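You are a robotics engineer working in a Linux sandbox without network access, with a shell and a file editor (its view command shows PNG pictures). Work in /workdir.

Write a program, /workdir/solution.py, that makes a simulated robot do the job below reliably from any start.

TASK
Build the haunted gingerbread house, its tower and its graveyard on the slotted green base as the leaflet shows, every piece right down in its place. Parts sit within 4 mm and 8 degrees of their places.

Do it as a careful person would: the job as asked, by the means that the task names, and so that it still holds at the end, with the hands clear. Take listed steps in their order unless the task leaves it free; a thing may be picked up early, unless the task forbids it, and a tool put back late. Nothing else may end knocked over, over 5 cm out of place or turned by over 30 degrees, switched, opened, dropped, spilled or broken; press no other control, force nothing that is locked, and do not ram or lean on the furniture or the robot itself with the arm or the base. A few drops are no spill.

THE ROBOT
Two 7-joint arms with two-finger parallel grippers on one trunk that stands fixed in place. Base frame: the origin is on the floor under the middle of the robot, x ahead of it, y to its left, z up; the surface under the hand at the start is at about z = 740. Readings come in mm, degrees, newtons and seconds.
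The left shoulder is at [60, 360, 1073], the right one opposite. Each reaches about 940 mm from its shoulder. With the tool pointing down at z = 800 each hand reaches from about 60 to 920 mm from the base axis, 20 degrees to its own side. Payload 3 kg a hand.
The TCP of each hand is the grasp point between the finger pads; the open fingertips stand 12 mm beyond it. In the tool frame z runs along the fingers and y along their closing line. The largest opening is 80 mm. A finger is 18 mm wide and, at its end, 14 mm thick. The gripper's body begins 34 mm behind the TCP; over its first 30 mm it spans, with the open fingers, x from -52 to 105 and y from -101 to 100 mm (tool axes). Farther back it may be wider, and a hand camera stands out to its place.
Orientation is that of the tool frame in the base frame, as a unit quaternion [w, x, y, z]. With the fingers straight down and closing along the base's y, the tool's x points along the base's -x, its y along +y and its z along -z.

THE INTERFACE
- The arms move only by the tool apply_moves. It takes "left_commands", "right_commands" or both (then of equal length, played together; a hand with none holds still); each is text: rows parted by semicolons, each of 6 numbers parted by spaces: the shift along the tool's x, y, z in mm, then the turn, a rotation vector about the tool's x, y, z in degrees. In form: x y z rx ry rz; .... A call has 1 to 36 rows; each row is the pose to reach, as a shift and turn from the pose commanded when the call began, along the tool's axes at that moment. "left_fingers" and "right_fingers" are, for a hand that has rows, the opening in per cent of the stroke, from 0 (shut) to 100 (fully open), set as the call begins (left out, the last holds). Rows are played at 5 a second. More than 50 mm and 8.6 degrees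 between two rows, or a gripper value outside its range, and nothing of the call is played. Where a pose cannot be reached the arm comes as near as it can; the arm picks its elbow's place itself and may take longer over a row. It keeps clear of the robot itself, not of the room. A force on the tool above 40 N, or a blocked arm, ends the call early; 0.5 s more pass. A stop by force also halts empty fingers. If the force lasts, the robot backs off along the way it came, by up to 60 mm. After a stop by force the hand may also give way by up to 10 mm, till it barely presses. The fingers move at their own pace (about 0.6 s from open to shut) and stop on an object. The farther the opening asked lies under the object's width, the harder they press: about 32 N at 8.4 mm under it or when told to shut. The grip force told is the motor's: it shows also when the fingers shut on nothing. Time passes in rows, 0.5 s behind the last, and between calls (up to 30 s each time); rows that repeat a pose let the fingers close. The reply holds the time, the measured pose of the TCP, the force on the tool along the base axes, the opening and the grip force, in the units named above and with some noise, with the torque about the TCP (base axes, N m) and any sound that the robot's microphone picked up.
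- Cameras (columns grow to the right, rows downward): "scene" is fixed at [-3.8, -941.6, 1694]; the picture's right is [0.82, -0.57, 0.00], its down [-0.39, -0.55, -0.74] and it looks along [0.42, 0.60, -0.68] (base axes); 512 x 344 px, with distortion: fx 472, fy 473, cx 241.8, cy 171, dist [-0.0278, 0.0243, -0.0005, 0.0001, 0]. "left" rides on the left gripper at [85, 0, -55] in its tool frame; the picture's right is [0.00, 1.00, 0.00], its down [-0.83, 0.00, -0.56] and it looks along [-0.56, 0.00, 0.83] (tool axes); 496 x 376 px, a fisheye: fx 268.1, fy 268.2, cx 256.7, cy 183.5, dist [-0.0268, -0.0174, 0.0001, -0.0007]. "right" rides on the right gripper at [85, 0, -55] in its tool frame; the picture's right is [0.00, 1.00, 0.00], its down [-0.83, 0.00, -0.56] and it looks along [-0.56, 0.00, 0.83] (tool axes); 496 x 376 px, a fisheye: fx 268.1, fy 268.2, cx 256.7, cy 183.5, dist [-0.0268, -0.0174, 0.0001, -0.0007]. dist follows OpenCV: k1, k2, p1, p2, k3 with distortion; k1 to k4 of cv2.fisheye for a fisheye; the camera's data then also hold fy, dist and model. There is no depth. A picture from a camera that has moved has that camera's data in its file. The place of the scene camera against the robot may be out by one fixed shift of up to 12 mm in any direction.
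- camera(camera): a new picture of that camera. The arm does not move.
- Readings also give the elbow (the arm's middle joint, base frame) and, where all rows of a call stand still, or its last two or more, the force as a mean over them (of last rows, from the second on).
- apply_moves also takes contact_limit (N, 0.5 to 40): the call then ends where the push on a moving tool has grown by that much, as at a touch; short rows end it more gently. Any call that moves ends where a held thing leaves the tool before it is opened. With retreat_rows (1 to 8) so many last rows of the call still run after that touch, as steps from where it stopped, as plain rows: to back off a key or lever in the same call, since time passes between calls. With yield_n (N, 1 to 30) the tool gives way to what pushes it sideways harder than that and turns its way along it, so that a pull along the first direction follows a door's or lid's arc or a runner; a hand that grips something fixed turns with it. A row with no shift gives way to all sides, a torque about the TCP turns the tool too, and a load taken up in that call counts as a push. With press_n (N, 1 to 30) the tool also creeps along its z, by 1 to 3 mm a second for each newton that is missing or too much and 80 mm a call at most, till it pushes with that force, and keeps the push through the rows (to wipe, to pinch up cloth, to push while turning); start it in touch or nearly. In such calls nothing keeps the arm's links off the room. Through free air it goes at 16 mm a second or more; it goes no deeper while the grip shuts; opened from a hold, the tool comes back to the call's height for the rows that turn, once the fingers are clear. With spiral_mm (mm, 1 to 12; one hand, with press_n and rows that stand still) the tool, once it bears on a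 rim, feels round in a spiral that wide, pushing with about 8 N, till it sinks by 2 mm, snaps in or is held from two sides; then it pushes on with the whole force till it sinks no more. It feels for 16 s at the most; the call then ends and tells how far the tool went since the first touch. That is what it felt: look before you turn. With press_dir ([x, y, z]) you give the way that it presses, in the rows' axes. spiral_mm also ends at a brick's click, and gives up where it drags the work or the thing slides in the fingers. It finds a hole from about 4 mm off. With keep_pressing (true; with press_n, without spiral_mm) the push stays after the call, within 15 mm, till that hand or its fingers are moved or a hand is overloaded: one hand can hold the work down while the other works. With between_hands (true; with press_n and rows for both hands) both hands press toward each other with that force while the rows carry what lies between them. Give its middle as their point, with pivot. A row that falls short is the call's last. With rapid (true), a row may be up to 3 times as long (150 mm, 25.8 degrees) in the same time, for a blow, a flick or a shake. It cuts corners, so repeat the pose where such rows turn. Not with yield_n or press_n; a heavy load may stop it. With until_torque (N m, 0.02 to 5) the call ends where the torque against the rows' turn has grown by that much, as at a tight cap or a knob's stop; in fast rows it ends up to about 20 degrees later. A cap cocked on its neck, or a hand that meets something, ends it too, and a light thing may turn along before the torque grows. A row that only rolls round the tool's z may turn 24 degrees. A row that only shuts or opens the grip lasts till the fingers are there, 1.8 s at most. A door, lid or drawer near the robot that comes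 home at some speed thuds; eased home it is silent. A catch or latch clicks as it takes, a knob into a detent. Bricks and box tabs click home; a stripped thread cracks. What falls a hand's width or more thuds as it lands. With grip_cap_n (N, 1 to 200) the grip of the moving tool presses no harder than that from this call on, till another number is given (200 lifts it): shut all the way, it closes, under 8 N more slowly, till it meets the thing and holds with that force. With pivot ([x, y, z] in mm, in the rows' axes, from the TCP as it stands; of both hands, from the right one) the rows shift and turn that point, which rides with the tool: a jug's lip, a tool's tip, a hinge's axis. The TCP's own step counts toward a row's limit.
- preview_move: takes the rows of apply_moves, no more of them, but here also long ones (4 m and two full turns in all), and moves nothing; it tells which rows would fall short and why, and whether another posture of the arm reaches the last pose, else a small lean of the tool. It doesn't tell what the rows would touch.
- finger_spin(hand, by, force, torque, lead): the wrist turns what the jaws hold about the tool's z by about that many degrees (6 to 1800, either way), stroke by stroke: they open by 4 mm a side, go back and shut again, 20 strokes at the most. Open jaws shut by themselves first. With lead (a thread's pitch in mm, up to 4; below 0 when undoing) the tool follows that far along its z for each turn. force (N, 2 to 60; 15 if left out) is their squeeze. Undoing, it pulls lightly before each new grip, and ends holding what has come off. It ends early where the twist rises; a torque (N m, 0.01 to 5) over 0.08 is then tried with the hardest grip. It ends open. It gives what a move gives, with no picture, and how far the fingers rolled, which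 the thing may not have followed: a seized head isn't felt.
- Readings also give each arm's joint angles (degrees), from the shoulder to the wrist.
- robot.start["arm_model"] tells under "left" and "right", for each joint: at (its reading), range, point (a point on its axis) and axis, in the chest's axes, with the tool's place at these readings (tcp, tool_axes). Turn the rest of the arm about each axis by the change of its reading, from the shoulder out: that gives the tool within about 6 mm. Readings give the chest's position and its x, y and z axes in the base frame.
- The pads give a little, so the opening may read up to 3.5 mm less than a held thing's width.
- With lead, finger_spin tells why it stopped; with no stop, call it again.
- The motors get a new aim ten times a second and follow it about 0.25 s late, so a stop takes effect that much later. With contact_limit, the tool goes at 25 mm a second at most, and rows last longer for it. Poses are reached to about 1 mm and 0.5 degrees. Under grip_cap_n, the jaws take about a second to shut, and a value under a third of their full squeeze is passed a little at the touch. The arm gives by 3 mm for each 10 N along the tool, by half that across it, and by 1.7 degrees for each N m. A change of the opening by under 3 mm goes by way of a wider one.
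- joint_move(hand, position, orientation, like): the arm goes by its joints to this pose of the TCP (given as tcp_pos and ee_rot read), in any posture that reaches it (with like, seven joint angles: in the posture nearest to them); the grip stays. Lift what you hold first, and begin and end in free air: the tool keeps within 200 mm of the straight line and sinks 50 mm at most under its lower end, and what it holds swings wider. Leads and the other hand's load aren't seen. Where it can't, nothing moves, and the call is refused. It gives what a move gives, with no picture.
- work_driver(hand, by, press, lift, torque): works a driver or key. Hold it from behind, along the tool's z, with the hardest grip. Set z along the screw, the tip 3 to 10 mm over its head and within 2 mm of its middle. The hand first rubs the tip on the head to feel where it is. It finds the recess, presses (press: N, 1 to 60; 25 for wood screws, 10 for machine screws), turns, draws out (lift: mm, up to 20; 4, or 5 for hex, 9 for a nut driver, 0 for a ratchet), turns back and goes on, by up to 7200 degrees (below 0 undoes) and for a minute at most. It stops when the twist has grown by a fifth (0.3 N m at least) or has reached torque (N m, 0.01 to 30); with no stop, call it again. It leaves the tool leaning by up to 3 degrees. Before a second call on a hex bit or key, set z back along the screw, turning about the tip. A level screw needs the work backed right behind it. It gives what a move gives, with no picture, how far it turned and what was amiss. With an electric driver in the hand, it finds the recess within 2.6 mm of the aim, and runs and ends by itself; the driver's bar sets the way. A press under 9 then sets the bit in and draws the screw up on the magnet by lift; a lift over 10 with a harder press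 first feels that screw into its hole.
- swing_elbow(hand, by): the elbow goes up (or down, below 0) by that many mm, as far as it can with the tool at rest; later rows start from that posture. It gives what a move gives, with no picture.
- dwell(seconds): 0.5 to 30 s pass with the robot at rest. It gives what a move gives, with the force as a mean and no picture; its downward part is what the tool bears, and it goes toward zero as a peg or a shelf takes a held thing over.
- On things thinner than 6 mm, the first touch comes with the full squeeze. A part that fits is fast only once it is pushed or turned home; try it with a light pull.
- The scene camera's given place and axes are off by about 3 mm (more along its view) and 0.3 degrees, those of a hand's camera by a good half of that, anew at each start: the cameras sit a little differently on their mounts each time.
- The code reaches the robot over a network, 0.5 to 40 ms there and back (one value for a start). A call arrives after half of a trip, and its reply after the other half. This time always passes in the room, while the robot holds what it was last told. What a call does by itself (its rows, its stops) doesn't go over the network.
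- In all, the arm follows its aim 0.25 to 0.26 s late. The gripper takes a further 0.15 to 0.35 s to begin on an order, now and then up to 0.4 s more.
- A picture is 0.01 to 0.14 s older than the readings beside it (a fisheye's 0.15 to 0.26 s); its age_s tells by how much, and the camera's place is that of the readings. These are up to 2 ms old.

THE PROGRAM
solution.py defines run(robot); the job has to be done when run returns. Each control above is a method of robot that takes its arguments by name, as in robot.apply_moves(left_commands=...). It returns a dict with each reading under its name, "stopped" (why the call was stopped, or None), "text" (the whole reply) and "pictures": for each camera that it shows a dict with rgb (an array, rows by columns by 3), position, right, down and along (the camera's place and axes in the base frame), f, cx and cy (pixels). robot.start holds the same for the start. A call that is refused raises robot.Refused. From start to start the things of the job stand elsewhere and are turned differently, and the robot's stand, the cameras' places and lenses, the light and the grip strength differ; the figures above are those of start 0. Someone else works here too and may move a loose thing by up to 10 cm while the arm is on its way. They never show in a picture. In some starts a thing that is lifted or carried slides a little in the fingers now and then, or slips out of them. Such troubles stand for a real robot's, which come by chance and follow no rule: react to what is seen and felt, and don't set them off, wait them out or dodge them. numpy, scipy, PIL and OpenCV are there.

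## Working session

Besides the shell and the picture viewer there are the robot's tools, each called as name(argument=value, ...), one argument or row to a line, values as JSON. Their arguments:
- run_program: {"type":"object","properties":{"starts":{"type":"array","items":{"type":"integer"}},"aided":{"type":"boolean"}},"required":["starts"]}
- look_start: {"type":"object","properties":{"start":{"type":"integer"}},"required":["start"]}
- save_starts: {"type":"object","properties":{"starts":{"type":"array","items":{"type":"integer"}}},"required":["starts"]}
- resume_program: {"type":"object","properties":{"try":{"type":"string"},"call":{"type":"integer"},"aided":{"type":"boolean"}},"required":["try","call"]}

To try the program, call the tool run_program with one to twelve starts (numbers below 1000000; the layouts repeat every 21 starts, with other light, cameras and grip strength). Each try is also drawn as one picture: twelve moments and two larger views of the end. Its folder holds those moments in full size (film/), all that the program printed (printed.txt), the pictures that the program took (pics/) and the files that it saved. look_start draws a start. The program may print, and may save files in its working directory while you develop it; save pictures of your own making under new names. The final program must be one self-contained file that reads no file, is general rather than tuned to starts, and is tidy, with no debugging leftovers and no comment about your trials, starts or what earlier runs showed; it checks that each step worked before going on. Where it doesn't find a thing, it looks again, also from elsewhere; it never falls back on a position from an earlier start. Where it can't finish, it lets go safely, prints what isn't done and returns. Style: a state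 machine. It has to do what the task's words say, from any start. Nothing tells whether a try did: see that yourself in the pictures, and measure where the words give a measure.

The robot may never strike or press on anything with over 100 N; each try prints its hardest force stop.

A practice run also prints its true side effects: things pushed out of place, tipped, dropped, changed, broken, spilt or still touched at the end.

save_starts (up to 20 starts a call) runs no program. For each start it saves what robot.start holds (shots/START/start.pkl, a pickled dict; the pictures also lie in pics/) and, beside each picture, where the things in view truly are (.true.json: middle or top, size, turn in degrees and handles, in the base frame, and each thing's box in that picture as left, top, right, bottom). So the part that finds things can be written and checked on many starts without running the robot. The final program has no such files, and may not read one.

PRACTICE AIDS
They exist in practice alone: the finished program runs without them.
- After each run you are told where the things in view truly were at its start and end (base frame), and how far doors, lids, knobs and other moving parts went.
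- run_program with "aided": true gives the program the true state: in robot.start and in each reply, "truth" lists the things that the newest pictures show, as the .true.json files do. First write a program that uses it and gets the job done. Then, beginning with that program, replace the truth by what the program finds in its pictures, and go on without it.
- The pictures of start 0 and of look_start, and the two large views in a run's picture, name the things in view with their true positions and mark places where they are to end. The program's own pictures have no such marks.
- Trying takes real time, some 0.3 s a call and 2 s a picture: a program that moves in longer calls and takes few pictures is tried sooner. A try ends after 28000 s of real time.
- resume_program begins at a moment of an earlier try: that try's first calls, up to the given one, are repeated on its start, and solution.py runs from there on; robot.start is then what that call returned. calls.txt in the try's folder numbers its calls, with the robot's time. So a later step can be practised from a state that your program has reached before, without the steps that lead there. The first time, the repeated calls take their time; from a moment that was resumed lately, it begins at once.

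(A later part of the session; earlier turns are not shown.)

```bash
cd /workdir; cat dev/src/10_geom.py dev/src/20_kit.py
```

```text
"""Builds the haunted gingerbread house on its slotted base, in the order of the leaflet.

Every part is modelled as a few convex solids. The models are fitted to the hand cameras'
pictures, grasps are chosen against them, and a state machine (class Builder) takes each part
from where it is seen to its place. Lengths are in mm, angles in degrees, poses are 4x4 matrices.
"""
from dataclasses import dataclass, field
from enum import Enum, auto
from functools import cache, cached_property, lru_cache
from itertools import product

import cv2
import numpy as np
from scipy.sparse.csgraph import dijkstra
from scipy.spatial import ConvexHull
from scipy.spatial.transform import Rotation

# ----------------------------------------------------------------------------------------------
# Geometry
# ----------------------------------------------------------------------------------------------

UP = np.array([0.0, 0.0, 1.0])


def pose_of(place=(0, 0, 0), rotation=np.eye(3)):
    pose = np.eye(4)
    pose[:3, :3], pose[:3, 3] = rotation, place
    return pose


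def shift(x=0.0, y=0.0, z=0.0):
    return pose_of((x, y, z))


def turn(x=0.0, y=0.0, z=0.0):
    """The turn by a rotation vector, as a pose."""
    return pose_of(rotation=Rotation.from_rotvec([x, y, z], degrees=True).as_matrix())


def inverse(pose):
    return np.linalg.inv(pose)


def carry(pose, points):
    """The points, given in the frame of the pose (or of each pose), in the frame outside it."""
    place = pose[:3, 3] if pose.ndim == 2 else pose[..., None, :3, 3]
    return points @ np.swapaxes(pose[..., :3, :3], -1, -2) + place


def unit(vectors):
    return vectors / np.maximum(np.linalg.norm(vectors, axis=-1, keepdims=True), 1e-9)


def dot(a, b):
    return (a * b).sum(-1)


def rotation_vector(rotation):
    return Rotation.from_matrix(rotation).as_rotvec(degrees=True)


def angle_between(a, b):
    return np.degrees(np.arccos(np.clip(dot(unit(a), unit(b)), -1, 1)))


def yaw_of(pose):
    return np.degrees(np.arctan2(pose[1, 0], pose[0, 0]))


def apart(a, b):
    """The distance and the angle between two poses."""
    return np.linalg.norm(a[:3, 3] - b[:3, 3]), np.linalg.norm(rotation_vector(a[:3, :3].T @ b[:3, :3]))


def along_line(a, b, spacing):
    """Points spread evenly between a and b, and the length that each stands for."""
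    length = np.linalg.norm(b - a)
    count = max(1, round(length / spacing))
    return a + np.outer((np.arange(count) + 0.5) / count, b - a), length / count


# A point on an edge: its direction, the normals of the two faces, and the way into the material.
EDGE = np.dtype([("at", float, 3), ("along", float, 3), ("one", float, 3), ("other", float, 3),
                 ("inward", float, 3), ("length", float), ("colour", int)])
# A point on a face.
SPOT = np.dtype([("at", float, 3), ("normal", float, 3), ("area", float), ("colour", int)])


def edge_points(a, b, one, other, inward, colour, spacing):
    points, length = along_line(a, b, spacing)
    return [(p, unit(b - a), one, other, unit(inward), length, colour) for p in points]


class Solid:
    """A convex piece of one colour."""

    def __init__(self, corners, colour, spacing=3.5):
        hull = ConvexHull(np.array(corners, float))
        self.colour, self.corners = colour, hull.points[hull.vertices]
        self.planes = np.unique(hull.equations.round(4), axis=0)
        edges, spots = [], []
        for i, triangle in enumerate(hull.simplices):
            normal = hull.equations[i, :3]
            for k, j in enumerate(hull.neighbors[i]):
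                beside = hull.equations[j, :3]
                if j > i and normal @ beside < 0.9999:
                    a, b = hull.points[np.delete(triangle, k)]
                    edges += edge_points(a, b, normal, beside, -normal - beside, colour, spacing)
            a, b, c = hull.points[triangle]
            area = np.linalg.norm(np.cross(b - a, c - a)) / 2
            count = max(1, round(area / (1.6 * spacing) ** 2))
            for n in range(count):
                u, v = np.sqrt((n + 0.5) / count), (0.5 + 0.618 * n) % 1
                spots.append((a + u * (b - a + v * (c - b)), normal, area / count, colour))
        self.edges, self.spots = np.array(edges, EDGE), np.array(spots, SPOT)

    def outside(self, points):
        """How far the points lie outside the solid (below zero: inside)."""
        return (points @ self.planes[:, :3].T + self.planes[:, 3]).max(-1)

    def entry(self, eye, rays):
        """How far each ray from the eye runs until it enters the solid (inf if it misses)."""
        slope = rays @ self.planes[:, :3].T
        reach = -(eye @ self.planes[:, :3].T + self.planes[:, 3]) / np.where(slope == 0, 1e-12, slope)
        enter = np.where(slope < 0, reach, 0).max(1)
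        return np.where(enter < np.where(slope >= 0, reach, np.inf).min(1), enter, np.inf)


def block(x, y, z, colour, spacing=3.5):
    return Solid(list(product(x, y, z)), colour, spacing)


def square(width, z, colour):
    return block((-width / 2, width / 2), (-width / 2, width / 2), z, colour)


def plate(outline, thickness, colour):
    """A flat piece with this outline in x and z."""
    return Solid([(x, y, z) for x, z in outline for y in (-thickness / 2, thickness / 2)], colour)


def circle(radius, count=20):
    angles = np.linspace(0, 2 * np.pi, count, endpoint=False)
    return radius * np.column_stack([np.cos(angles), np.sin(angles)])


def lathe(profile, colour):
    """A round piece about z with this profile of radius and height."""
    return Solid([(x, y, z) for radius, z in profile for x, y in circle(radius)], colour)


def rectangle(width, depth):
    return np.array([(-1, -1), (1, -1), (1, 1), (-1, 1)]) * (width / 2, depth / 2)


def slab(x, y, z, rounding, colour):
    """A level board with rounded corners."""
    ring = circle(rounding, 12)
    inner = product((x[0] + rounding, x[1] - rounding), (y[0] + rounding, y[1] - rounding))
    return Solid([(u, v, w) for corner in inner for u, v in ring + corner for w in z], colour, 9)


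def rim(outline, middle, colour):
    """The edge points of a level outline that has this colour around it."""
    corners = np.column_stack([outline, np.zeros(len(outline))]) + middle
    edges = []
    for a, b in zip(corners, np.roll(corners, -1, 0)):
        edges += edge_points(a, b, UP, -UP, np.cross(b - a, UP), colour, 6.0)
    return np.array(edges, EDGE)


class Shape:
    """Convex solids that move as one, and rims drawn on them."""

    def __init__(self, solids, rims=()):
        self.solids = solids
        self.corners = np.concatenate([s.corners for s in solids])
        self.middle = (self.corners.min(0) + self.corners.max(0)) / 2
        self.radius = np.linalg.norm(self.corners - self.middle, axis=1).max()
        edges, spots = np.concatenate([s.edges for s in solids]), np.concatenate([s.spots for s in solids])
        self.spots = spots[self.outside(spots["at"] + 0.3 * spots["normal"]) > 0]
        self.edges = np.concatenate([edges, *rims])
        self.skin = np.concatenate([self.corners, edges["at"], self.spots["at"]])

    def outside(self, points):
        return np.min([s.outside(points) for s in self.solids], axis=0)

    def entry(self, pose, eye, rays):
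        """How far each ray runs until it meets the shape at this pose."""
        eye, rays = carry(inverse(pose), eye), rays @ pose[:3, :3]
        reach = np.full(len(rays), np.inf)
        near = np.linalg.norm(np.cross(rays, self.middle - eye), axis=1) < self.radius
        if near.any():
            reach[near] = np.min([s.entry(eye, rays[near]) for s in self.solids], axis=0)
        return reach

    def outline(self, pose, eye):
        """The edge points of the shape at this pose that the eye sees against something else."""
        eye, edges = carry(inverse(pose), eye), self.edges
        sight = unit(edges["at"] - eye)
        keep = dot(sight, edges["one"]) * dot(sight, edges["other"]) < 0
        edges, sight = edges[keep], sight[keep]
        outward = np.cross(sight, edges["along"])
        edges["length"] *= np.linalg.norm(outward, axis=1)
        outward = -unit(outward) * np.sign(dot(outward, edges["inward"]))[:, None]
        flat = dot(edges["one"], edges["other"]) < -0.999
        beside, reach = unit(edges["at"] + 0.7 * outward - eye), np.linalg.norm(edges["at"] - eye, axis=1)
        keep = np.ones(len(edges), bool)
        for solid in self.solids:
            met = solid.entry(eye, beside)
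            hidden = np.where(edges["colour"] == solid.colour, met < np.inf, met < reach + 1)
            keep &= np.where(flat, met > reach - 6, ~hidden)
        edges = edges[keep]
        edges["at"], edges["along"] = carry(pose, edges["at"]), edges["along"] @ pose[:3, :3].T
        edges["inward"] = -outward[keep] @ pose[:3, :3].T
        return edges


# ----------------------------------------------------------------------------------------------
# The kit. A part's frame has z up and its origin where the part's tab or peg meets its body.
# ----------------------------------------------------------------------------------------------

PALE, BLUE, WOOD, GREEN, BISCUIT, PURPLE, ORANGE, BRICK, STONE, LIQUORICE, YELLOW, BLACK = range(12)

TABLE_Z, RACK_Z, BASE_Z = 740.0, 764.5, 768.0
PEG, PANEL, PLAY = 9.5, 7.0, 1.0


@dataclass(eq=False)
class Kind:
    """A sort of part.
    holds: places for the pads, as (middle, heading of the closing line, its slant, cost).
    peg: the length of its tab, or the sort of its peg.
    sides: in how many headings it has the same form; faces: in how many it also looks the same.
    rests: the tilts at which it can rest. marks: spots of colour that tell how it is turned."""
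    name: str
    shape: Shape
    holds: list
    peg: object = None
    sides: int = 2
    faces: int = 2
    rests: tuple = (0, 90)
    marks: np.ndarray = None

    def twist(self, steps):
        return turn(z=360 * steps / self.sides)

    def fits(self, peg):
        """Whether it can stand in the slot or hole that is made for this tab or peg."""
        if all(isinstance(length, (int, float)) for length in (peg, self.peg)):
            return peg >= self.peg
        return peg is not None and peg == self.peg


ACROSS, ALONG, ROUND = 0, 90, 24


def tab(length, colour):
    return block((-length / 2, length / 2), (-PANEL / 2, PANEL / 2), (-PEG, 0), colour)


def round_peg(colour):
    return lathe([(6.0, -PEG), (6.9, 1 - PEG), (6.9, 0)], colour)


def marks(colour, *places):
    """Spots of this colour at these (place, normal)."""
    return np.array([(place, normal, 1, colour) for place, normal in places], SPOT)


def face_holds(*places):
    """Holds across a panel's thickness at these (x, z, cost) and at their mirror images."""
    return [((side * x, 0, z), ACROSS, 0, cost) for x, z, cost in places for side in {1, -1 if x else 1}]


def middle_holds(heading, *places):
    """Holds on a part's axis at these (z, cost)."""
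    return [((0, 0, z), heading, 0, cost) for z, cost in places]


def gable(name, tab_length):
    wall = plate([(-45, 0), (45, 0), (45, 59.5), (0, 104.5), (-45, 59.5)], PANEL, BISCUIT)
    holds = face_holds((0, 84, 0), (0, 91, 0.2), (12, 76, 0.1), (23, 65, 0.1), (34, 52, 0.3), (34, 32, 0.5))
    holds += [((side * 15.2, 0, 77.5), ALONG, side * 22.5, 5) for side in (-1, 1)]
    return Kind(name, Shape([wall, tab(tab_length, BISCUIT)]), holds, tab_length)


def side_wall():
    wall = block((-30.5, 30.5), (-PANEL / 2, PANEL / 2), (0, 58), BISCUIT)
    holds = face_holds((0, 47, 0), (0, 53, 0.2), (20, 48, 0.2), (23, 53, 0.4))
    holds += middle_holds(ALONG, (47, 0.2), (53, 0.3), (32, 0.2))
    return Kind("side wall", Shape([wall, tab(40, BISCUIT)]), holds, 40)


def fence():
    solids = [tab(56, STONE), block((-36.5, 36.5), (-PANEL / 2, PANEL / 2), (0, 7), STONE),
              block((-36.5, 36.5), (-PANEL / 2, PANEL / 2), (14.5, 19), STONE)]
    solids += [plate([(x - 3.5, 7), (x + 3.5, 7), (x + 3.5, 23), (x, 28.5), (x - 3.5, 23)], PANEL, STONE)
               for x in range(-33, 34, 11)]
    holds = face_holds((0, 14, 0), (0, 20, 0.2), (11, 16, 0.1), (22, 16, 0.2), (27.5, 19, 0.4))
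    return Kind("fence", Shape(solids), holds + middle_holds(ALONG, (15, 0.8), (19, 0.9)), 56)


def gravestone():
    head = [(x, 22 + z) for x, z in circle(13, 16) if z > -1] + [(-13, 0), (13, 0)]
    holds = face_holds((0, 20, 0), (0, 27, 0.1), (6, 23, 0.2), (8, 27, 0.3))
    holds += middle_holds(ALONG, (18, 0.1), (25, 0.3))
    holds += [((rise * np.sin(np.radians(slant)), 0, 22 + rise * np.cos(np.radians(slant))), ALONG, slant, 1.0)
              for slant in (-30, -20, 20, 30) for rise in (6,)]
    return Kind("gravestone", Shape([plate(head, PANEL, STONE), tab(16, STONE)]), holds, 16)


def tree():
    solids = [tab(21.5, LIQUORICE), block((-12.5, 12.5), (-PANEL / 2, PANEL / 2), (0, 6), LIQUORICE),
              plate([(-5, 6), (5, 6), (4.2, 79), (0, 82), (-4.2, 79)], PANEL, LIQUORICE)]
    for side in (-1, 1):
        for a, b, radius in (((0, 32), (18, 44), 3), ((18, 44), (20, 58), 3),
                             ((0, 62), (12, 73), 2.6), ((12, 73), (13.5, 87), 2.6)):
            ends = [(side * (x + u), z + v) for x, z in (a, b) for u, v in circle(radius, 8)]
            solids.append(plate(ends, PANEL, LIQUORICE))
    holds = face_holds((0, 68, 0), (0, 75, 0.2), (0, 58, 0.2)) + middle_holds(ALONG, (81, 0.7), (55, 0.5))
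    return Kind("tree", Shape(solids), holds, 21.5)


def roof():
    slopes = [plate([(0, 51.3), (0, 58.6), (side * 58, 3.6), (side * 54.4, 0)], 92, PURPLE) for side in (-1, 1)]
    holds = middle_holds(ACROSS, (68, 0.1), (71, 0.2)) + middle_holds(ALONG, (63, 0), (67, 0.1))
    return Kind("roof", Shape(slopes + [square(22, (48, 73), PURPLE)]), holds, rests=(0,))


def drum(name, radius, height, window_z):
    body = lathe([(radius, 0), (radius, height)], BISCUIT)
    holds = middle_holds(ACROSS, (height - 22, 0), (height - 13, 0.05), (height - 6, 0.3))
    normals = [-turn(z=heading + 57 * aside / radius)[:3, 1] for heading in (0, 120, 240) for aside in range(-4, 5, 2)]
    windows = marks(YELLOW, *((radius * normal + window_z * UP, normal) for normal in normals))
    return Kind(name, Shape([body, round_peg(BISCUIT)]), holds, "round", ROUND, 3, (0, 90), windows)


def spire():
    solids = [lathe([(20.3, 0), (21.2, 5), (19.3, 11), (15, 18), (9.2, 26)], PURPLE),
              lathe([(9.2, 26), (0.8, 48.4)], PURPLE), round_peg(PURPLE)]
    return Kind("spire", Shape(solids), middle_holds(ACROSS, (7, 0), (11, 0.1)), "round", ROUND, ROUND, (0, 31, 116))


def chimney():
    cap = [(x, y, z) for width, z in ((21.6, 19.7), (21.6, 23), (19.6, 24.5)) for x, y in rectangle(width, width)]
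    solids = [square(12, (-PEG, 0), BRICK), square(18, (0, 19.7), BRICK), Solid(cap, PALE)]
    return Kind("chimney", Shape(solids), middle_holds(ACROSS, (17, 0), (22, 0.1)), "square", 4, 4, (0, 84, 180))


def pumpkin():
    solids = [lathe([(8, 0), (12.7, 4), (14.3, 9), (14.2, 13), (12.4, 18), (7, 21)], ORANGE), round_peg(ORANGE),
              square(3.4, (20.5, 27), ORANGE)]
    holds = middle_holds(ACROSS, (12, 0), (15, 0.2))
    return Kind("pumpkin", Shape(solids), holds, "round", ROUND, ROUND, (0, 58, 145), marks(BLACK, ((0, 0, 23), UP)))


def ghost():
    body = lathe([(14.4, 0), (13.2, 12), (11.7, 22), (9.8, 29), (7.4, 34), (4.4, 37), (1, 38.8)], PALE)
    holds = middle_holds(ACROSS, (13, 0), (19, 0.1), (24, 0.4))
    face = marks(BLACK, ((-4.3, -10.1, 27.3), (-0.4, -0.9, 0.2)), ((4.3, -10.1, 27.3), (0.4, -0.9, 0.2)),
                 ((0, -12.2, 20.3), (0, -1, 0.1)))
    return Kind("ghost", Shape([body, round_peg(PALE)]), holds, "round", ROUND, 1, (0, 98), face)


KINDS = {kind.name: kind for kind in (
    side_wall(), gable("window gable", 70), gable("door gable", 50), roof(), drum("wide drum", 20, 52, 22),
    drum("slim drum", 16, 40, 19), spire(), chimney(), pumpkin(), ghost(), tree(), gravestone(), fence())}


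@dataclass(eq=False)
class Place:
    """Where a part may be put: its pose on the base, on the bench or on the part named. The leaflet's
    places have the number of their step and, once it is there, their part."""
    step: int
    kind: str
    pose: np.ndarray
    on: str = "base"
    part: object = None


def leaflet_places():
    return [Place(2, "side wall", shift(-66.5, 30) @ turn(z=90)), Place(2, "side wall", shift(16.5, 30) @ turn(z=90)),
            Place(2, "window gable", shift(-25, 65)), Place(3, "door gable", shift(-25, -5)),
            Place(4, "roof", shift(-25, 30, 53.2)),
            Place(5, "wide drum", shift(72, 42)), Place(5, "slim drum", shift(z=52), "wide drum"),
            Place(6, "spire", shift(z=40), "slim drum"), Place(6, "chimney", shift(z=73), "roof"),
            Place(7, "pumpkin", shift(-66, -40)), Place(7, "ghost", shift(-108, -34)),
            Place(7, "tree", shift(-110, 40)),
            Place(8, "gravestone", shift(32, -36)), Place(8, "gravestone", shift(70, -36)),
            Place(8, "gravestone", shift(108, -36)),
            Place(9, "fence", shift(-90, -76)), Place(9, "fence", shift(70, -76))]


def base_shape():
    """The green base, with its origin in the middle of its top."""
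    slots = [(-25, 65, 70, PANEL), (-25, -5, 50, PANEL), (-66.5, 30, PANEL, 40), (16.5, 30, PANEL, 40),
             (-110, 40, 22, PANEL), (32, -36, 16, PANEL), (70, -36, 16, PANEL), (108, -36, 16, PANEL),
             (-90, -76, 56, PANEL), (70, -76, 56, PANEL)]
    rims = [rim(rectangle(w + PLAY, d + PLAY), (x, y, 0), GREEN) for x, y, w, d in slots]
    rims += [rim(circle(7.7, 12), (x, y, 0), GREEN) for x, y in ((72, 42), (-108, -34), (-66, -40))]
    rims += [rim(rectangle(23.1, 10.6), (-25 + 2 * (-1) ** n, -20 - 15 * n, 0.6), GREEN) for n in range(5)]
    return Shape([slab((-142, 142), (-92, 92), (-16, 0), 8, GREEN)], rims)


# The bench is the mat with its two racks; its origin is the mat's middle, level with the racks' tops.
RACK_SLOTS = [("window gable", -215, 100), ("tree", -320, 100), ("door gable", -215, 10), ("side wall", -320, 10),
              ("side wall", -215, -45), ("fence", -320, -45), ("fence", -215, -100),
              ("gravestone", 195, -112), ("gravestone", 253, -112), ("gravestone", 311, -112)]
RACK_HOLES = [("wide drum", 195, 0), ("slim drum", 265, 0), ("spire", 335, 0), ("pumpkin", 195, -60), ("ghost", 265, -60),
              ("chimney", 335, -60)]


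def bench_shape():
    slabs = [slab((-387, 387), (-162, 162), (-24.5, -12.5), 5, BLUE),
             slab((-365, -164), (-122, 122), (-12.5, 0), 6, WOOD), slab((165, 365), (-130, 30), (-12.5, 0), 6, WOOD)]
    return Shape(slabs, [rim(rectangle(13, 13) if name == "chimney" else circle(7.7, 12), (x, y, 0), WOOD)
                         for name, x, y in RACK_HOLES])


def leaflet_shape():
    """The leaning sheet and its green view from above, with the origin in the middle of its foot."""
    lean = shift(z=2) @ turn(x=-28.5)
    boxes = ((((-210, 210), (0, 3), (0, 299)), PALE), (((73, 179), (-1.5, 0), (12, 80)), GREEN),
             (((95, 137), (-2, -1.5), (41, 74)), PURPLE))
    return Shape([Solid(carry(lean, np.array(list(product(*box)), float)), colour, 9) for box, colour in boxes])


BASE, BENCH, LEAFLET = base_shape(), bench_shape(), leaflet_shape()
PATH = Shape([block((-39, -11), (-86, -14), (0, 0.6), PALE, 100)])
```

```bash
cd /workdir; cat dev/src/30_arm.py dev/src/40_world.py
```

```text
# ----------------------------------------------------------------------------------------------
# The robot's body
# ----------------------------------------------------------------------------------------------

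HANDS = ("left", "right")
OTHER = {"left": "right", "right": "left"}
STROKE = 80.0
DOWN = turn(y=180)
# The hand's camera in the tool's frame; its axes are the picture's right, down and line of sight.
LENS = pose_of((85, 0, -55), np.array([[0, 1, 0], [-0.8263, 0, -0.5632], [-0.5632, 0, 0.8263]]).T)

# Boxes (x, y, z ranges in the tool's frame): a finger, with y counted from its pad, and the hand.
FINGER = [((-9, 9), (0, 13.4), (-4.5, 12.4)), ((-10, 10), (8, 19.5), (-13, -4.5)), ((-10.5, 10.5), (10, 26), (-34, -13))]
PALM = [((-18, 18), (-96, 96), (-42, -34)), ((-22, 22), (-103, 103), (-78, -40)), ((-30, 30), (-103, 103), (-105, -78)),
        ((-52, -22), (-16, 16), (-82, -43)), ((74, 110), (-14, 14), (-80, -45)), ((28, 76), (-6, 6), (-97, -66)),
        ((-45, 45), (-45, 45), (-200, -100)), ((0, 80), (-80, 0), (-150, -105)), ((-8, 8), (-100, -45), (-122, -105))]
HAND_BALLS = np.array([(0, 0, -12, 30), (0, -72, -70, 45), (0, -25, -70, 48), (0, 25, -70, 48), (0, 72, -70, 45),
                       (0, -40, -10, 28), (0, 40, -10, 28), (90, 0, -63, 26), (-35, 0, -62, 30), (0, 0, -140, 55),
                       (45, -45, -128, 40)], float)
PAD_Z, APPROACH = 4.0, 40.0
MIRROR = np.array([1, -1, 1])


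def gripper_boxes(gap, sweep=0.0):
    """The low and high corners of the gripper's boxes, drawn out backwards by sweep."""
    finger = np.array(FINGER, float) + [[0], [gap / 2], [0]]
    boxes = np.sort(np.concatenate([finger, finger * MIRROR[:, None], PALM]), axis=2)
    return boxes[..., 0] - (0, 0, sweep), boxes[..., 1]


def box_depth(points, boxes):
    """How deep each point lies in the boxes (below zero: outside)."""
    low, high = boxes
    return np.minimum(points[:, None] - low, high - points[:, None]).min(2).max(1)


def box_skin(boxes, spacing, sweep=0.0):
    """Points on the outside of these boxes, drawn out backwards by sweep."""
    low, high = np.array(boxes, float)[..., 0] - (0, 0, sweep), np.array(boxes, float)[..., 1]
    points = np.array([point for a, b in zip(low, high) for point in product(
        *(np.linspace(u, v, 1 + int(np.ceil((v - u) / spacing))) for u, v in zip(a, b)))])
    return points[box_depth(points, (low, high)) < 0.1]


FINGER_SKIN, PALM_SKIN = box_skin(FINGER, 4.5), box_skin(PALM[:6], 9)
WRIST_SKIN = box_skin(PALM[6:], 20)


@dataclass
class Grasps:
    """All grasps of a kind: the tool's poses in the part's frame by side and number, the part's
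    width between the pads and the cost by number."""
    tools: np.ndarray
    widths: np.ndarray
    costs: np.ndarray


@cache
def grasps_of(kind):
    """Each hold of the kind, with the tool leaning about the closing line as far as it can."""
    found = []
    for (middle, heading, slant, cost), lean in product(kind.holds, range(-90, 91, 15 if kind.sides == ROUND else 10)):
        tool = shift(*middle) @ turn(y=slant) @ turn(z=heading) @ turn(y=lean) @ DOWN @ shift(z=-PAD_Z)
        skin = carry(inverse(tool), kind.shape.skin)
        between = skin[(np.abs(skin[:, [0, 2]] - (0, PAD_Z)) < 9).all(1), 1]
        tool, skin = tool @ shift(y=(between.max() + between.min()) / 2), skin - (0, (between.max() + between.min()) / 2, 0)
        width = np.ptp(between)
        if width < STROKE - 4 and box_depth(skin, gripper_boxes(width + 3, APPROACH)).max() < -1:
            found.append((tool, width, cost))
    tools, widths, costs = map(np.array, zip(*found))
    return Grasps(np.array([kind.twist(side) @ tools for side in range(kind.sides)]), widths, costs)


class Arm:
    """An arm's kinematics, from the robot's own description. Works on many postures at once."""

    def __init__(self, model, chest):
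        self.at = np.array(model["at"], float)
        self.low, self.high = np.array(model["range"], float).T
        self.points = carry(chest, np.array(model["point"], float))
        self.axes = unit(np.array(model["axis"], float)) @ chest[:3, :3].T
        tool_axes = Rotation.from_matrix(np.array(model["tool_axes"], float).T).as_matrix()
        self.tool = chest @ pose_of(model["tcp"], tool_axes)
        self.shoulder = self.points[0]
        self.roll_sign = np.sign(self.axes[6] @ self.tool[:3, 2])
        self.home = self.solve((shift(430, 1.15 * self.shoulder[1], 1060) @ DOWN)[None])[0][0]
        self.trunk = np.array([(*(self.shoulder - (0, 0, drop)), 110) for drop in (0, 150, 300)])

    def forward(self, joints):
        """The tool's poses, and a point on each joint's axis with that axis."""
        moved = np.tile(np.eye(4), (len(joints), 1, 1))
        points, axes = [], []
        for point, axis, change in zip(self.points, self.axes, np.radians(joints - self.at).T):
            points.append(moved[:, :3, :3] @ point + moved[:, :3, 3])
            axes.append(moved[:, :3, :3] @ axis)
            cross = np.cross(np.eye(3), axis)
            step = np.tile(np.eye(4), (len(joints), 1, 1))
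            step[:, :3, :3] += np.sin(change)[:, None, None] * cross + (1 - np.cos(change))[:, None, None] * (cross @ cross)
            step[:, :3, 3] = point - step[:, :3, :3] @ point
            moved = moved @ step
        return moved @ self.tool, np.stack(points, 1), np.stack(axes, 1)

    def step_towards(self, joints, goals, ease):
        """One damped step towards the goals that also eases the elbow up. Returns joints and misses."""
        tools, points, axes = self.forward(joints)
        twist = Rotation.from_matrix(goals[:, :3, :3] @ tools[:, :3, :3].transpose(0, 2, 1)).as_rotvec()
        error = np.hstack([(goals[:, :3, 3] - tools[:, :3, 3]) / 300, twist])
        miss = np.linalg.norm(error, axis=1)
        error *= np.minimum(1, 0.4 / np.maximum(miss, 1e-9))[:, None]
        rates = np.concatenate([np.cross(axes, tools[:, None, :3, 3] - points) / 300, axes], 2)
        wish = -ease * np.radians(joints) * (0, 0, 1, 0, 0.3, 0, 0)
        stiffness = rates.transpose(0, 2, 1) @ rates + (1e-4 + 0.05 * miss ** 2)[:, None, None] * np.eye(6)
        wanted = error - (wish[:, None] @ rates)[:, 0]
        change = (rates @ np.linalg.solve(stiffness, wanted[..., None]))[..., 0] + wish
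        joints = joints + np.degrees(np.clip(change, -0.4, 0.4))
        joints[:, :6] = np.clip(joints[:, :6], self.low[:6] + (4, 4, 4, 24, 4, 6), self.high[:6] - 4)
        return joints, 300 * miss

    def solve(self, goals, joints=None):
        """An elbow-up posture for each goal, near the joints if given, and its strain (inf where the
        goal is out of reach)."""
        if not len(goals):
            return np.zeros((0, 7)), np.zeros(0)
        middle = (self.low[6] + self.high[6]) / 2
        if joints is None:
            reach = goals[:, :3, 3] - 200 * goals[:, :3, 2] - self.shoulder
            joints = np.tile([0.0, 25, 0, 105, 0, 50, 0], (len(goals), 1))
            joints[:, 0] = np.degrees(np.arctan2(reach[:, 1], reach[:, 0])) * np.sign(self.axes[0, 2])
            off = self.forward(joints)[0][:, :3, :3].transpose(0, 2, 1) @ goals[:, :3, :3]
            joints[:, 6] = self.roll_sign * np.degrees(np.arctan2(off[:, 1, 0] - off[:, 0, 1], off[:, 0, 0] + off[:, 1, 1]))
            for _ in range(14):
                joints, _ = self.step_towards(joints, goals, 0.3)
            joints[:, 6] = (joints[:, 6] - middle + 180) % 360 - 180 + middle
        for _ in range(8):
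            joints, miss = self.step_towards(joints, goals, 0.0)
        return joints, np.where(miss < 0.5, self.strain(joints), np.inf)

    def strain(self, joints):
        """A cost for postures near full stretch, near a straight wrist or near a joint's end."""
        room = np.minimum(joints - self.low, self.high - joints)
        cost = (np.maximum(0, 62 - joints[:, 3]) / 20) ** 2 + (np.maximum(0, 22 - joints[:, 5]) / 16) ** 2
        cost += ((np.maximum(0, 30 - room) / 20) ** 2 * (1, 1, 1, 0.3, 1, 0, 1)).sum(1) + (joints[:, 4] / 150) ** 2
        return np.where((room[:, 6] > 7) & (joints[:, 3] > 37), cost, np.inf)

    def balls(self, joints):
        """Balls (x, y, z, radius) that cover the arm, from the upper arm to the wrist."""
        tools, points, _ = self.forward(joints)
        elbow, wrist = points[:, 3], points[:, 4]
        head = tools[:, :3, 3] - 207 * tools[:, :3, 2]
        chain = [((self.shoulder + elbow) / 2, 80), (elbow, 95), (wrist, 68), (head, 55)]
        chain += [(elbow + share * (wrist - elbow), 72) for share in (0.3, 0.55, 0.8)]
        return np.stack([np.column_stack([middle, np.full(len(tools), radius)]) for middle, radius in chain], 1)

    def all_balls(self, joints):
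        """Balls that cover the arm and its hand."""
        hand = np.tile(HAND_BALLS, (len(joints), 1, 1))
        hand[..., :3] = carry(self.forward(joints)[0], HAND_BALLS[:, :3])
        return np.concatenate([self.balls(joints), hand], 1)


def ball_gap(sets, balls):
    """The gap between each set of balls and these balls."""
    return (np.linalg.norm(sets[..., None, :3] - balls[:, :3], axis=-1) - sets[..., None, 3] - balls[:, 3]).min((-1, -2))


# ----------------------------------------------------------------------------------------------
# What is on the table
# ----------------------------------------------------------------------------------------------

@dataclass(eq=False)
class Thing:
    """Something on the table. Its pose is None while it has not been seen, and doubt is how far
    that pose may be out. A seated part has its tab or peg in a slot or hole; a faced one has had
    its marks seen. What is no part always stands at its level."""
    name: str
    shape: Shape
    kind: Kind = None
    pose: np.ndarray = None
    doubt: float = 0.0
    seated: bool = False
    level: float = None
    faced: bool = False

    @property
    def middle(self):
        return carry(self.pose, self.shape.middle)


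class World:
    def __init__(self):
        self.base, self.bench = Thing("base", BASE, level=BASE_Z), Thing("bench", BENCH, level=RACK_Z)
        self.leaflet = Thing("leaflet", LEAFLET, doubt=4, level=TABLE_Z)
        self.places = leaflet_places()
        self.racks = [Place(0, name, shift(x, y), "bench") for name, x, y in RACK_SLOTS + RACK_HOLES]
        self.parts = [Thing(place.kind, KINDS[place.kind].shape, KINDS[place.kind]) for place in self.places]

    def seen(self, *but):
        things = [self.base, self.bench, self.leaflet] + self.parts
        return [thing for thing in things if thing.pose is not None and thing not in but]

    def ground(self, place):
        """The base or the bench, whichever bears this place."""
        return self.bench if place.on == "bench" else self.base

    def goal(self, place):
        """The pose that the part of this place is to have, as things stand now."""
        if place.on in ("base", "bench"):
            return self.ground(place).pose @ place.pose
        below = next(other for other in self.places if other.kind == place.on)
        goal = self.goal(below) @ place.pose
        if below.part is not None:
            goal[:2, 3] = (below.part.pose @ place.pose)[:2, 3]
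            if place.on == "roof":
                goal = goal @ turn(z=(yaw_of(below.part.pose) - yaw_of(goal) + 45) % 90 - 45)
        return goal

    def floor(self, points):
        """The height of the table, mat, rack or base under each point."""
        height = np.full(points.shape[:-1], TABLE_Z)
        for slab in (self.bench, self.base):
            for solid in slab.shape.solids if slab.pose is not None else ():
                local, low, high = carry(inverse(slab.pose), points), solid.corners.min(0), solid.corners.max(0)
                over = ((local[..., :2] > low[:2]) & (local[..., :2] < high[:2])).all(-1)
                height[over] = np.maximum(height[over], slab.pose[2, 3] + high[2])
        return height

    def laid_down(self, shape, poses):
        """The poses moved up or down until the shape touches what is under it."""
        corners, poses = carry(poses, shape.corners), poses.copy()
        poses[..., 2, 3] += (self.floor(corners) - corners[..., 2]).max(-1)
        return poses

    def sockets(self, part):
        """The free slots and holes of the racks and the base in which the part can stand."""
        others = [other.pose[:3, 3] for other in self.seen(part) if other.kind]
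        return [place for place in self.racks + self.places
                if place.on in ("base", "bench") and part.kind.fits(KINDS[place.kind].peg)
                and all(np.linalg.norm(other - self.goal(place)[:3, 3]) > 20 for other in others)]

    def put_ground(self, ground, pose):
        """Gives the base or the bench a new pose; what is seated on it goes along."""
        for part in self.seen():
            over_base = (np.abs(carry(inverse(self.base.pose), part.pose[:3, 3])[:2]) < BASE.corners.max(0)[:2]).all()
            if part.seated and over_base == (ground is self.base):
                part.pose = pose @ inverse(ground.pose) @ part.pose
        ground.pose = pose


@lru_cache(maxsize=64)
def heights_of(shape, pose_bytes, doubt):
    """The shape's top as seen from above, on a millimetre grid, and that grid's first corner."""
    pose = np.frombuffer(pose_bytes).reshape(4, 4)
    corners, ceiling = carry(pose, shape.corners)[:, :2], 2000.0
    low, high = np.floor(corners.min(0) - doubt).astype(int), np.ceil(corners.max(0) + doubt).astype(int) + 1
    grid = np.mgrid[low[0]:high[0], low[1]:high[1]].reshape(2, -1).T
    eyes = carry(inverse(pose), np.column_stack([grid, np.full(len(grid), ceiling)]))
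    depth = np.min([solid.entry(eyes, -pose[2:3, :3]) for solid in shape.solids], axis=0)
    heights = np.maximum(ceiling - depth, 0).reshape(high - low).astype(np.float32)
    return cv2.dilate(heights, cv2.getStructuringElement(cv2.MORPH_ELLIPSE, (2 * doubt + 1,) * 2)), low


class Terrain:
    """The heights of the table and of these things on it, to keep the robot clear of them."""
    CORNER, CELLS, MARGINS = np.array([0, -950]), np.array([1500, 1900]), (0, 1, 2, 3, 5, 7, 10, 14, 20)

    def __init__(self, things):
        heights = np.full(self.CELLS, 4 * TABLE_Z, np.int16)
        for thing in things:
            patch, low = heights_of(thing.shape, thing.pose.tobytes(), round(thing.doubt))
            (x, y), (width, depth) = np.clip(low - self.CORNER, 0, self.CELLS - patch.shape), patch.shape
            heights[x:x + width, y:y + depth] = np.maximum(heights[x:x + width, y:y + depth], 4 * patch)
        self.layers = [heights]
        for margin in range(1, self.MARGINS[-1] + 1):
            heights = cv2.dilate(heights, cv2.getStructuringElement(cv2.MORPH_CROSS if margin % 2 else cv2.MORPH_RECT, (3, 3)))
            if margin in self.MARGINS:
                self.layers.append(heights)

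    def room(self, points):
        """For each set of points (the last two axes), its distance from the terrain, up to 20 mm."""
        sets = points.reshape(-1, *points.shape[-2:])
        which, number = np.nonzero(sets[..., 2] < self.layers[0].max() / 4 + self.MARGINS[-1])
        near = sets[which, number]
        x, y = np.clip(np.rint(near[:, :2] - self.CORNER).astype(int), 0, self.CELLS - 1).T
        each, doubtful = np.full(len(near), -np.inf), np.arange(len(near))
        for margin, layer in zip(self.MARGINS[::-1], self.layers[::-1]):
            doubtful = doubtful[each[doubtful] < margin]
            above = near[doubtful, 2] - layer[x[doubtful], y[doubtful]] / 4
            each[doubtful] = np.maximum(each[doubtful], np.minimum(margin, above))
        room = np.full(len(sets), float(self.MARGINS[-1]))
        np.minimum.at(room, which, each)
        return room.reshape(points.shape[:-2])

    def finger_room(self, tools, gaps):
        finger = FINGER_SKIN + np.multiply.outer(np.broadcast_to(gaps, len(tools)) / 2, (0, 1, 0))[:, None]
        return self.room(carry(tools, np.concatenate([finger, finger * MIRROR], 1)))

    def arm_room(self, tools, balls):
        """The room around the hand, less its fingers, and around the arm."""
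        under = (balls[:, :, None, :3] + balls[:, :, None, 3:] * UNDERSIDE).reshape(-1, balls.shape[1] * len(UNDERSIDE), 3)
        return np.min([self.room(carry(tools, PALM_SKIN)) - 3.5, self.room(carry(tools, WRIST_SKIN)) - 7,
                       self.room(under) - 5], axis=0)


UNDERSIDE = np.vstack([[(0, 0, -1)]] + [np.column_stack([circle(np.cos(dip), 10), np.full(10, -np.sin(dip))])
                                        for dip in (0, 0.5, 1)])


# ----------------------------------------------------------------------------------------------
# How to take hold of a part and where to put it
# ----------------------------------------------------------------------------------------------

@dataclass
class Stances:
    """An arm at a part in one pose, for every grasp (by side and number): the tool's pose, the
    posture, and the cost and the fingers' opening for picking the part up and for letting it go."""
    tools: np.ndarray
    joints: np.ndarray
    pick_cost: np.ndarray
    pick_opening: np.ndarray
    put_cost: np.ndarray
    put_opening: np.ndarray


def crowding(room):
    """The cost of having so little room."""
    return np.where(room > 0.4, (np.maximum(0, 7 - room) / 3.5) ** 2, np.inf)


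def stances(terrain, arm, grasps, pose, seated):
    tools, sides = (pose @ grasps.tools).reshape(-1, 4, 4), len(grasps.tools)
    widths = np.tile(grasps.widths, sides)
    lean = angle_between(tools[:, :3, 2], -UP)
    cost = np.where(lean < 86, np.tile(grasps.costs, sides) / 2 + (lean / 55) ** 2, np.inf)
    if not seated:
        slant = np.degrees(np.arcsin(np.abs(tools[:, 2, 1]).clip(0, 1)))
        cost += np.where(slant < 30, (slant / 12) ** 2, np.inf)
    joints, room = np.zeros((len(tools), 7)), np.zeros(len(tools))
    live = np.isfinite(cost)
    joints[live], strain = arm.solve(tools[live])
    cost[live] += np.maximum(strain, arm.solve(shift(z=APPROACH) @ tools[live], joints[live])[1])
    live = np.isfinite(cost)
    balls = arm.balls(joints[live])
    room[live] = np.minimum(terrain.arm_room(tools[live], balls), terrain.arm_room(tools[live] @ shift(z=-APPROACH), balls))
    live &= room > 0
    tables = []
    for slacks in (((18, 0), (11, 0.4), (7, 1.2)), ((10, 0), (6, 0.3), (3.5, 0.8))):
        costs = np.full((len(slacks), len(tools)), np.inf)
        openings = np.minimum(STROKE, widths + np.array(slacks)[:, :1])
        for n, (_, price) in enumerate(slacks):
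            rooms = [terrain.finger_room(tools[live] @ shift(z=-back), gaps[live]) + 1.5
                     for back, gaps in ((0, widths), (0, openings[n]), (APPROACH / 2, openings[n]))]
            tight = np.where(np.min(rooms, axis=0) > 2, np.min(rooms + [room[live]], axis=0), 0)
            costs[n, live] = cost[live] + price + crowding(tight)
        tables += [costs.min(0), openings[costs.argmin(0), np.arange(len(tools))]]
    return Stances(*(table.reshape(sides, -1, *table.shape[1:]) for table in [tools, joints] + tables))


def leg_costs(start, end):
    """The cost of each way from one pose to another: by the part's twist at the end, side and number."""
    return np.array([start.pick_cost + np.roll(end.put_cost, -twist, 0) for twist in range(len(start.tools))])
```

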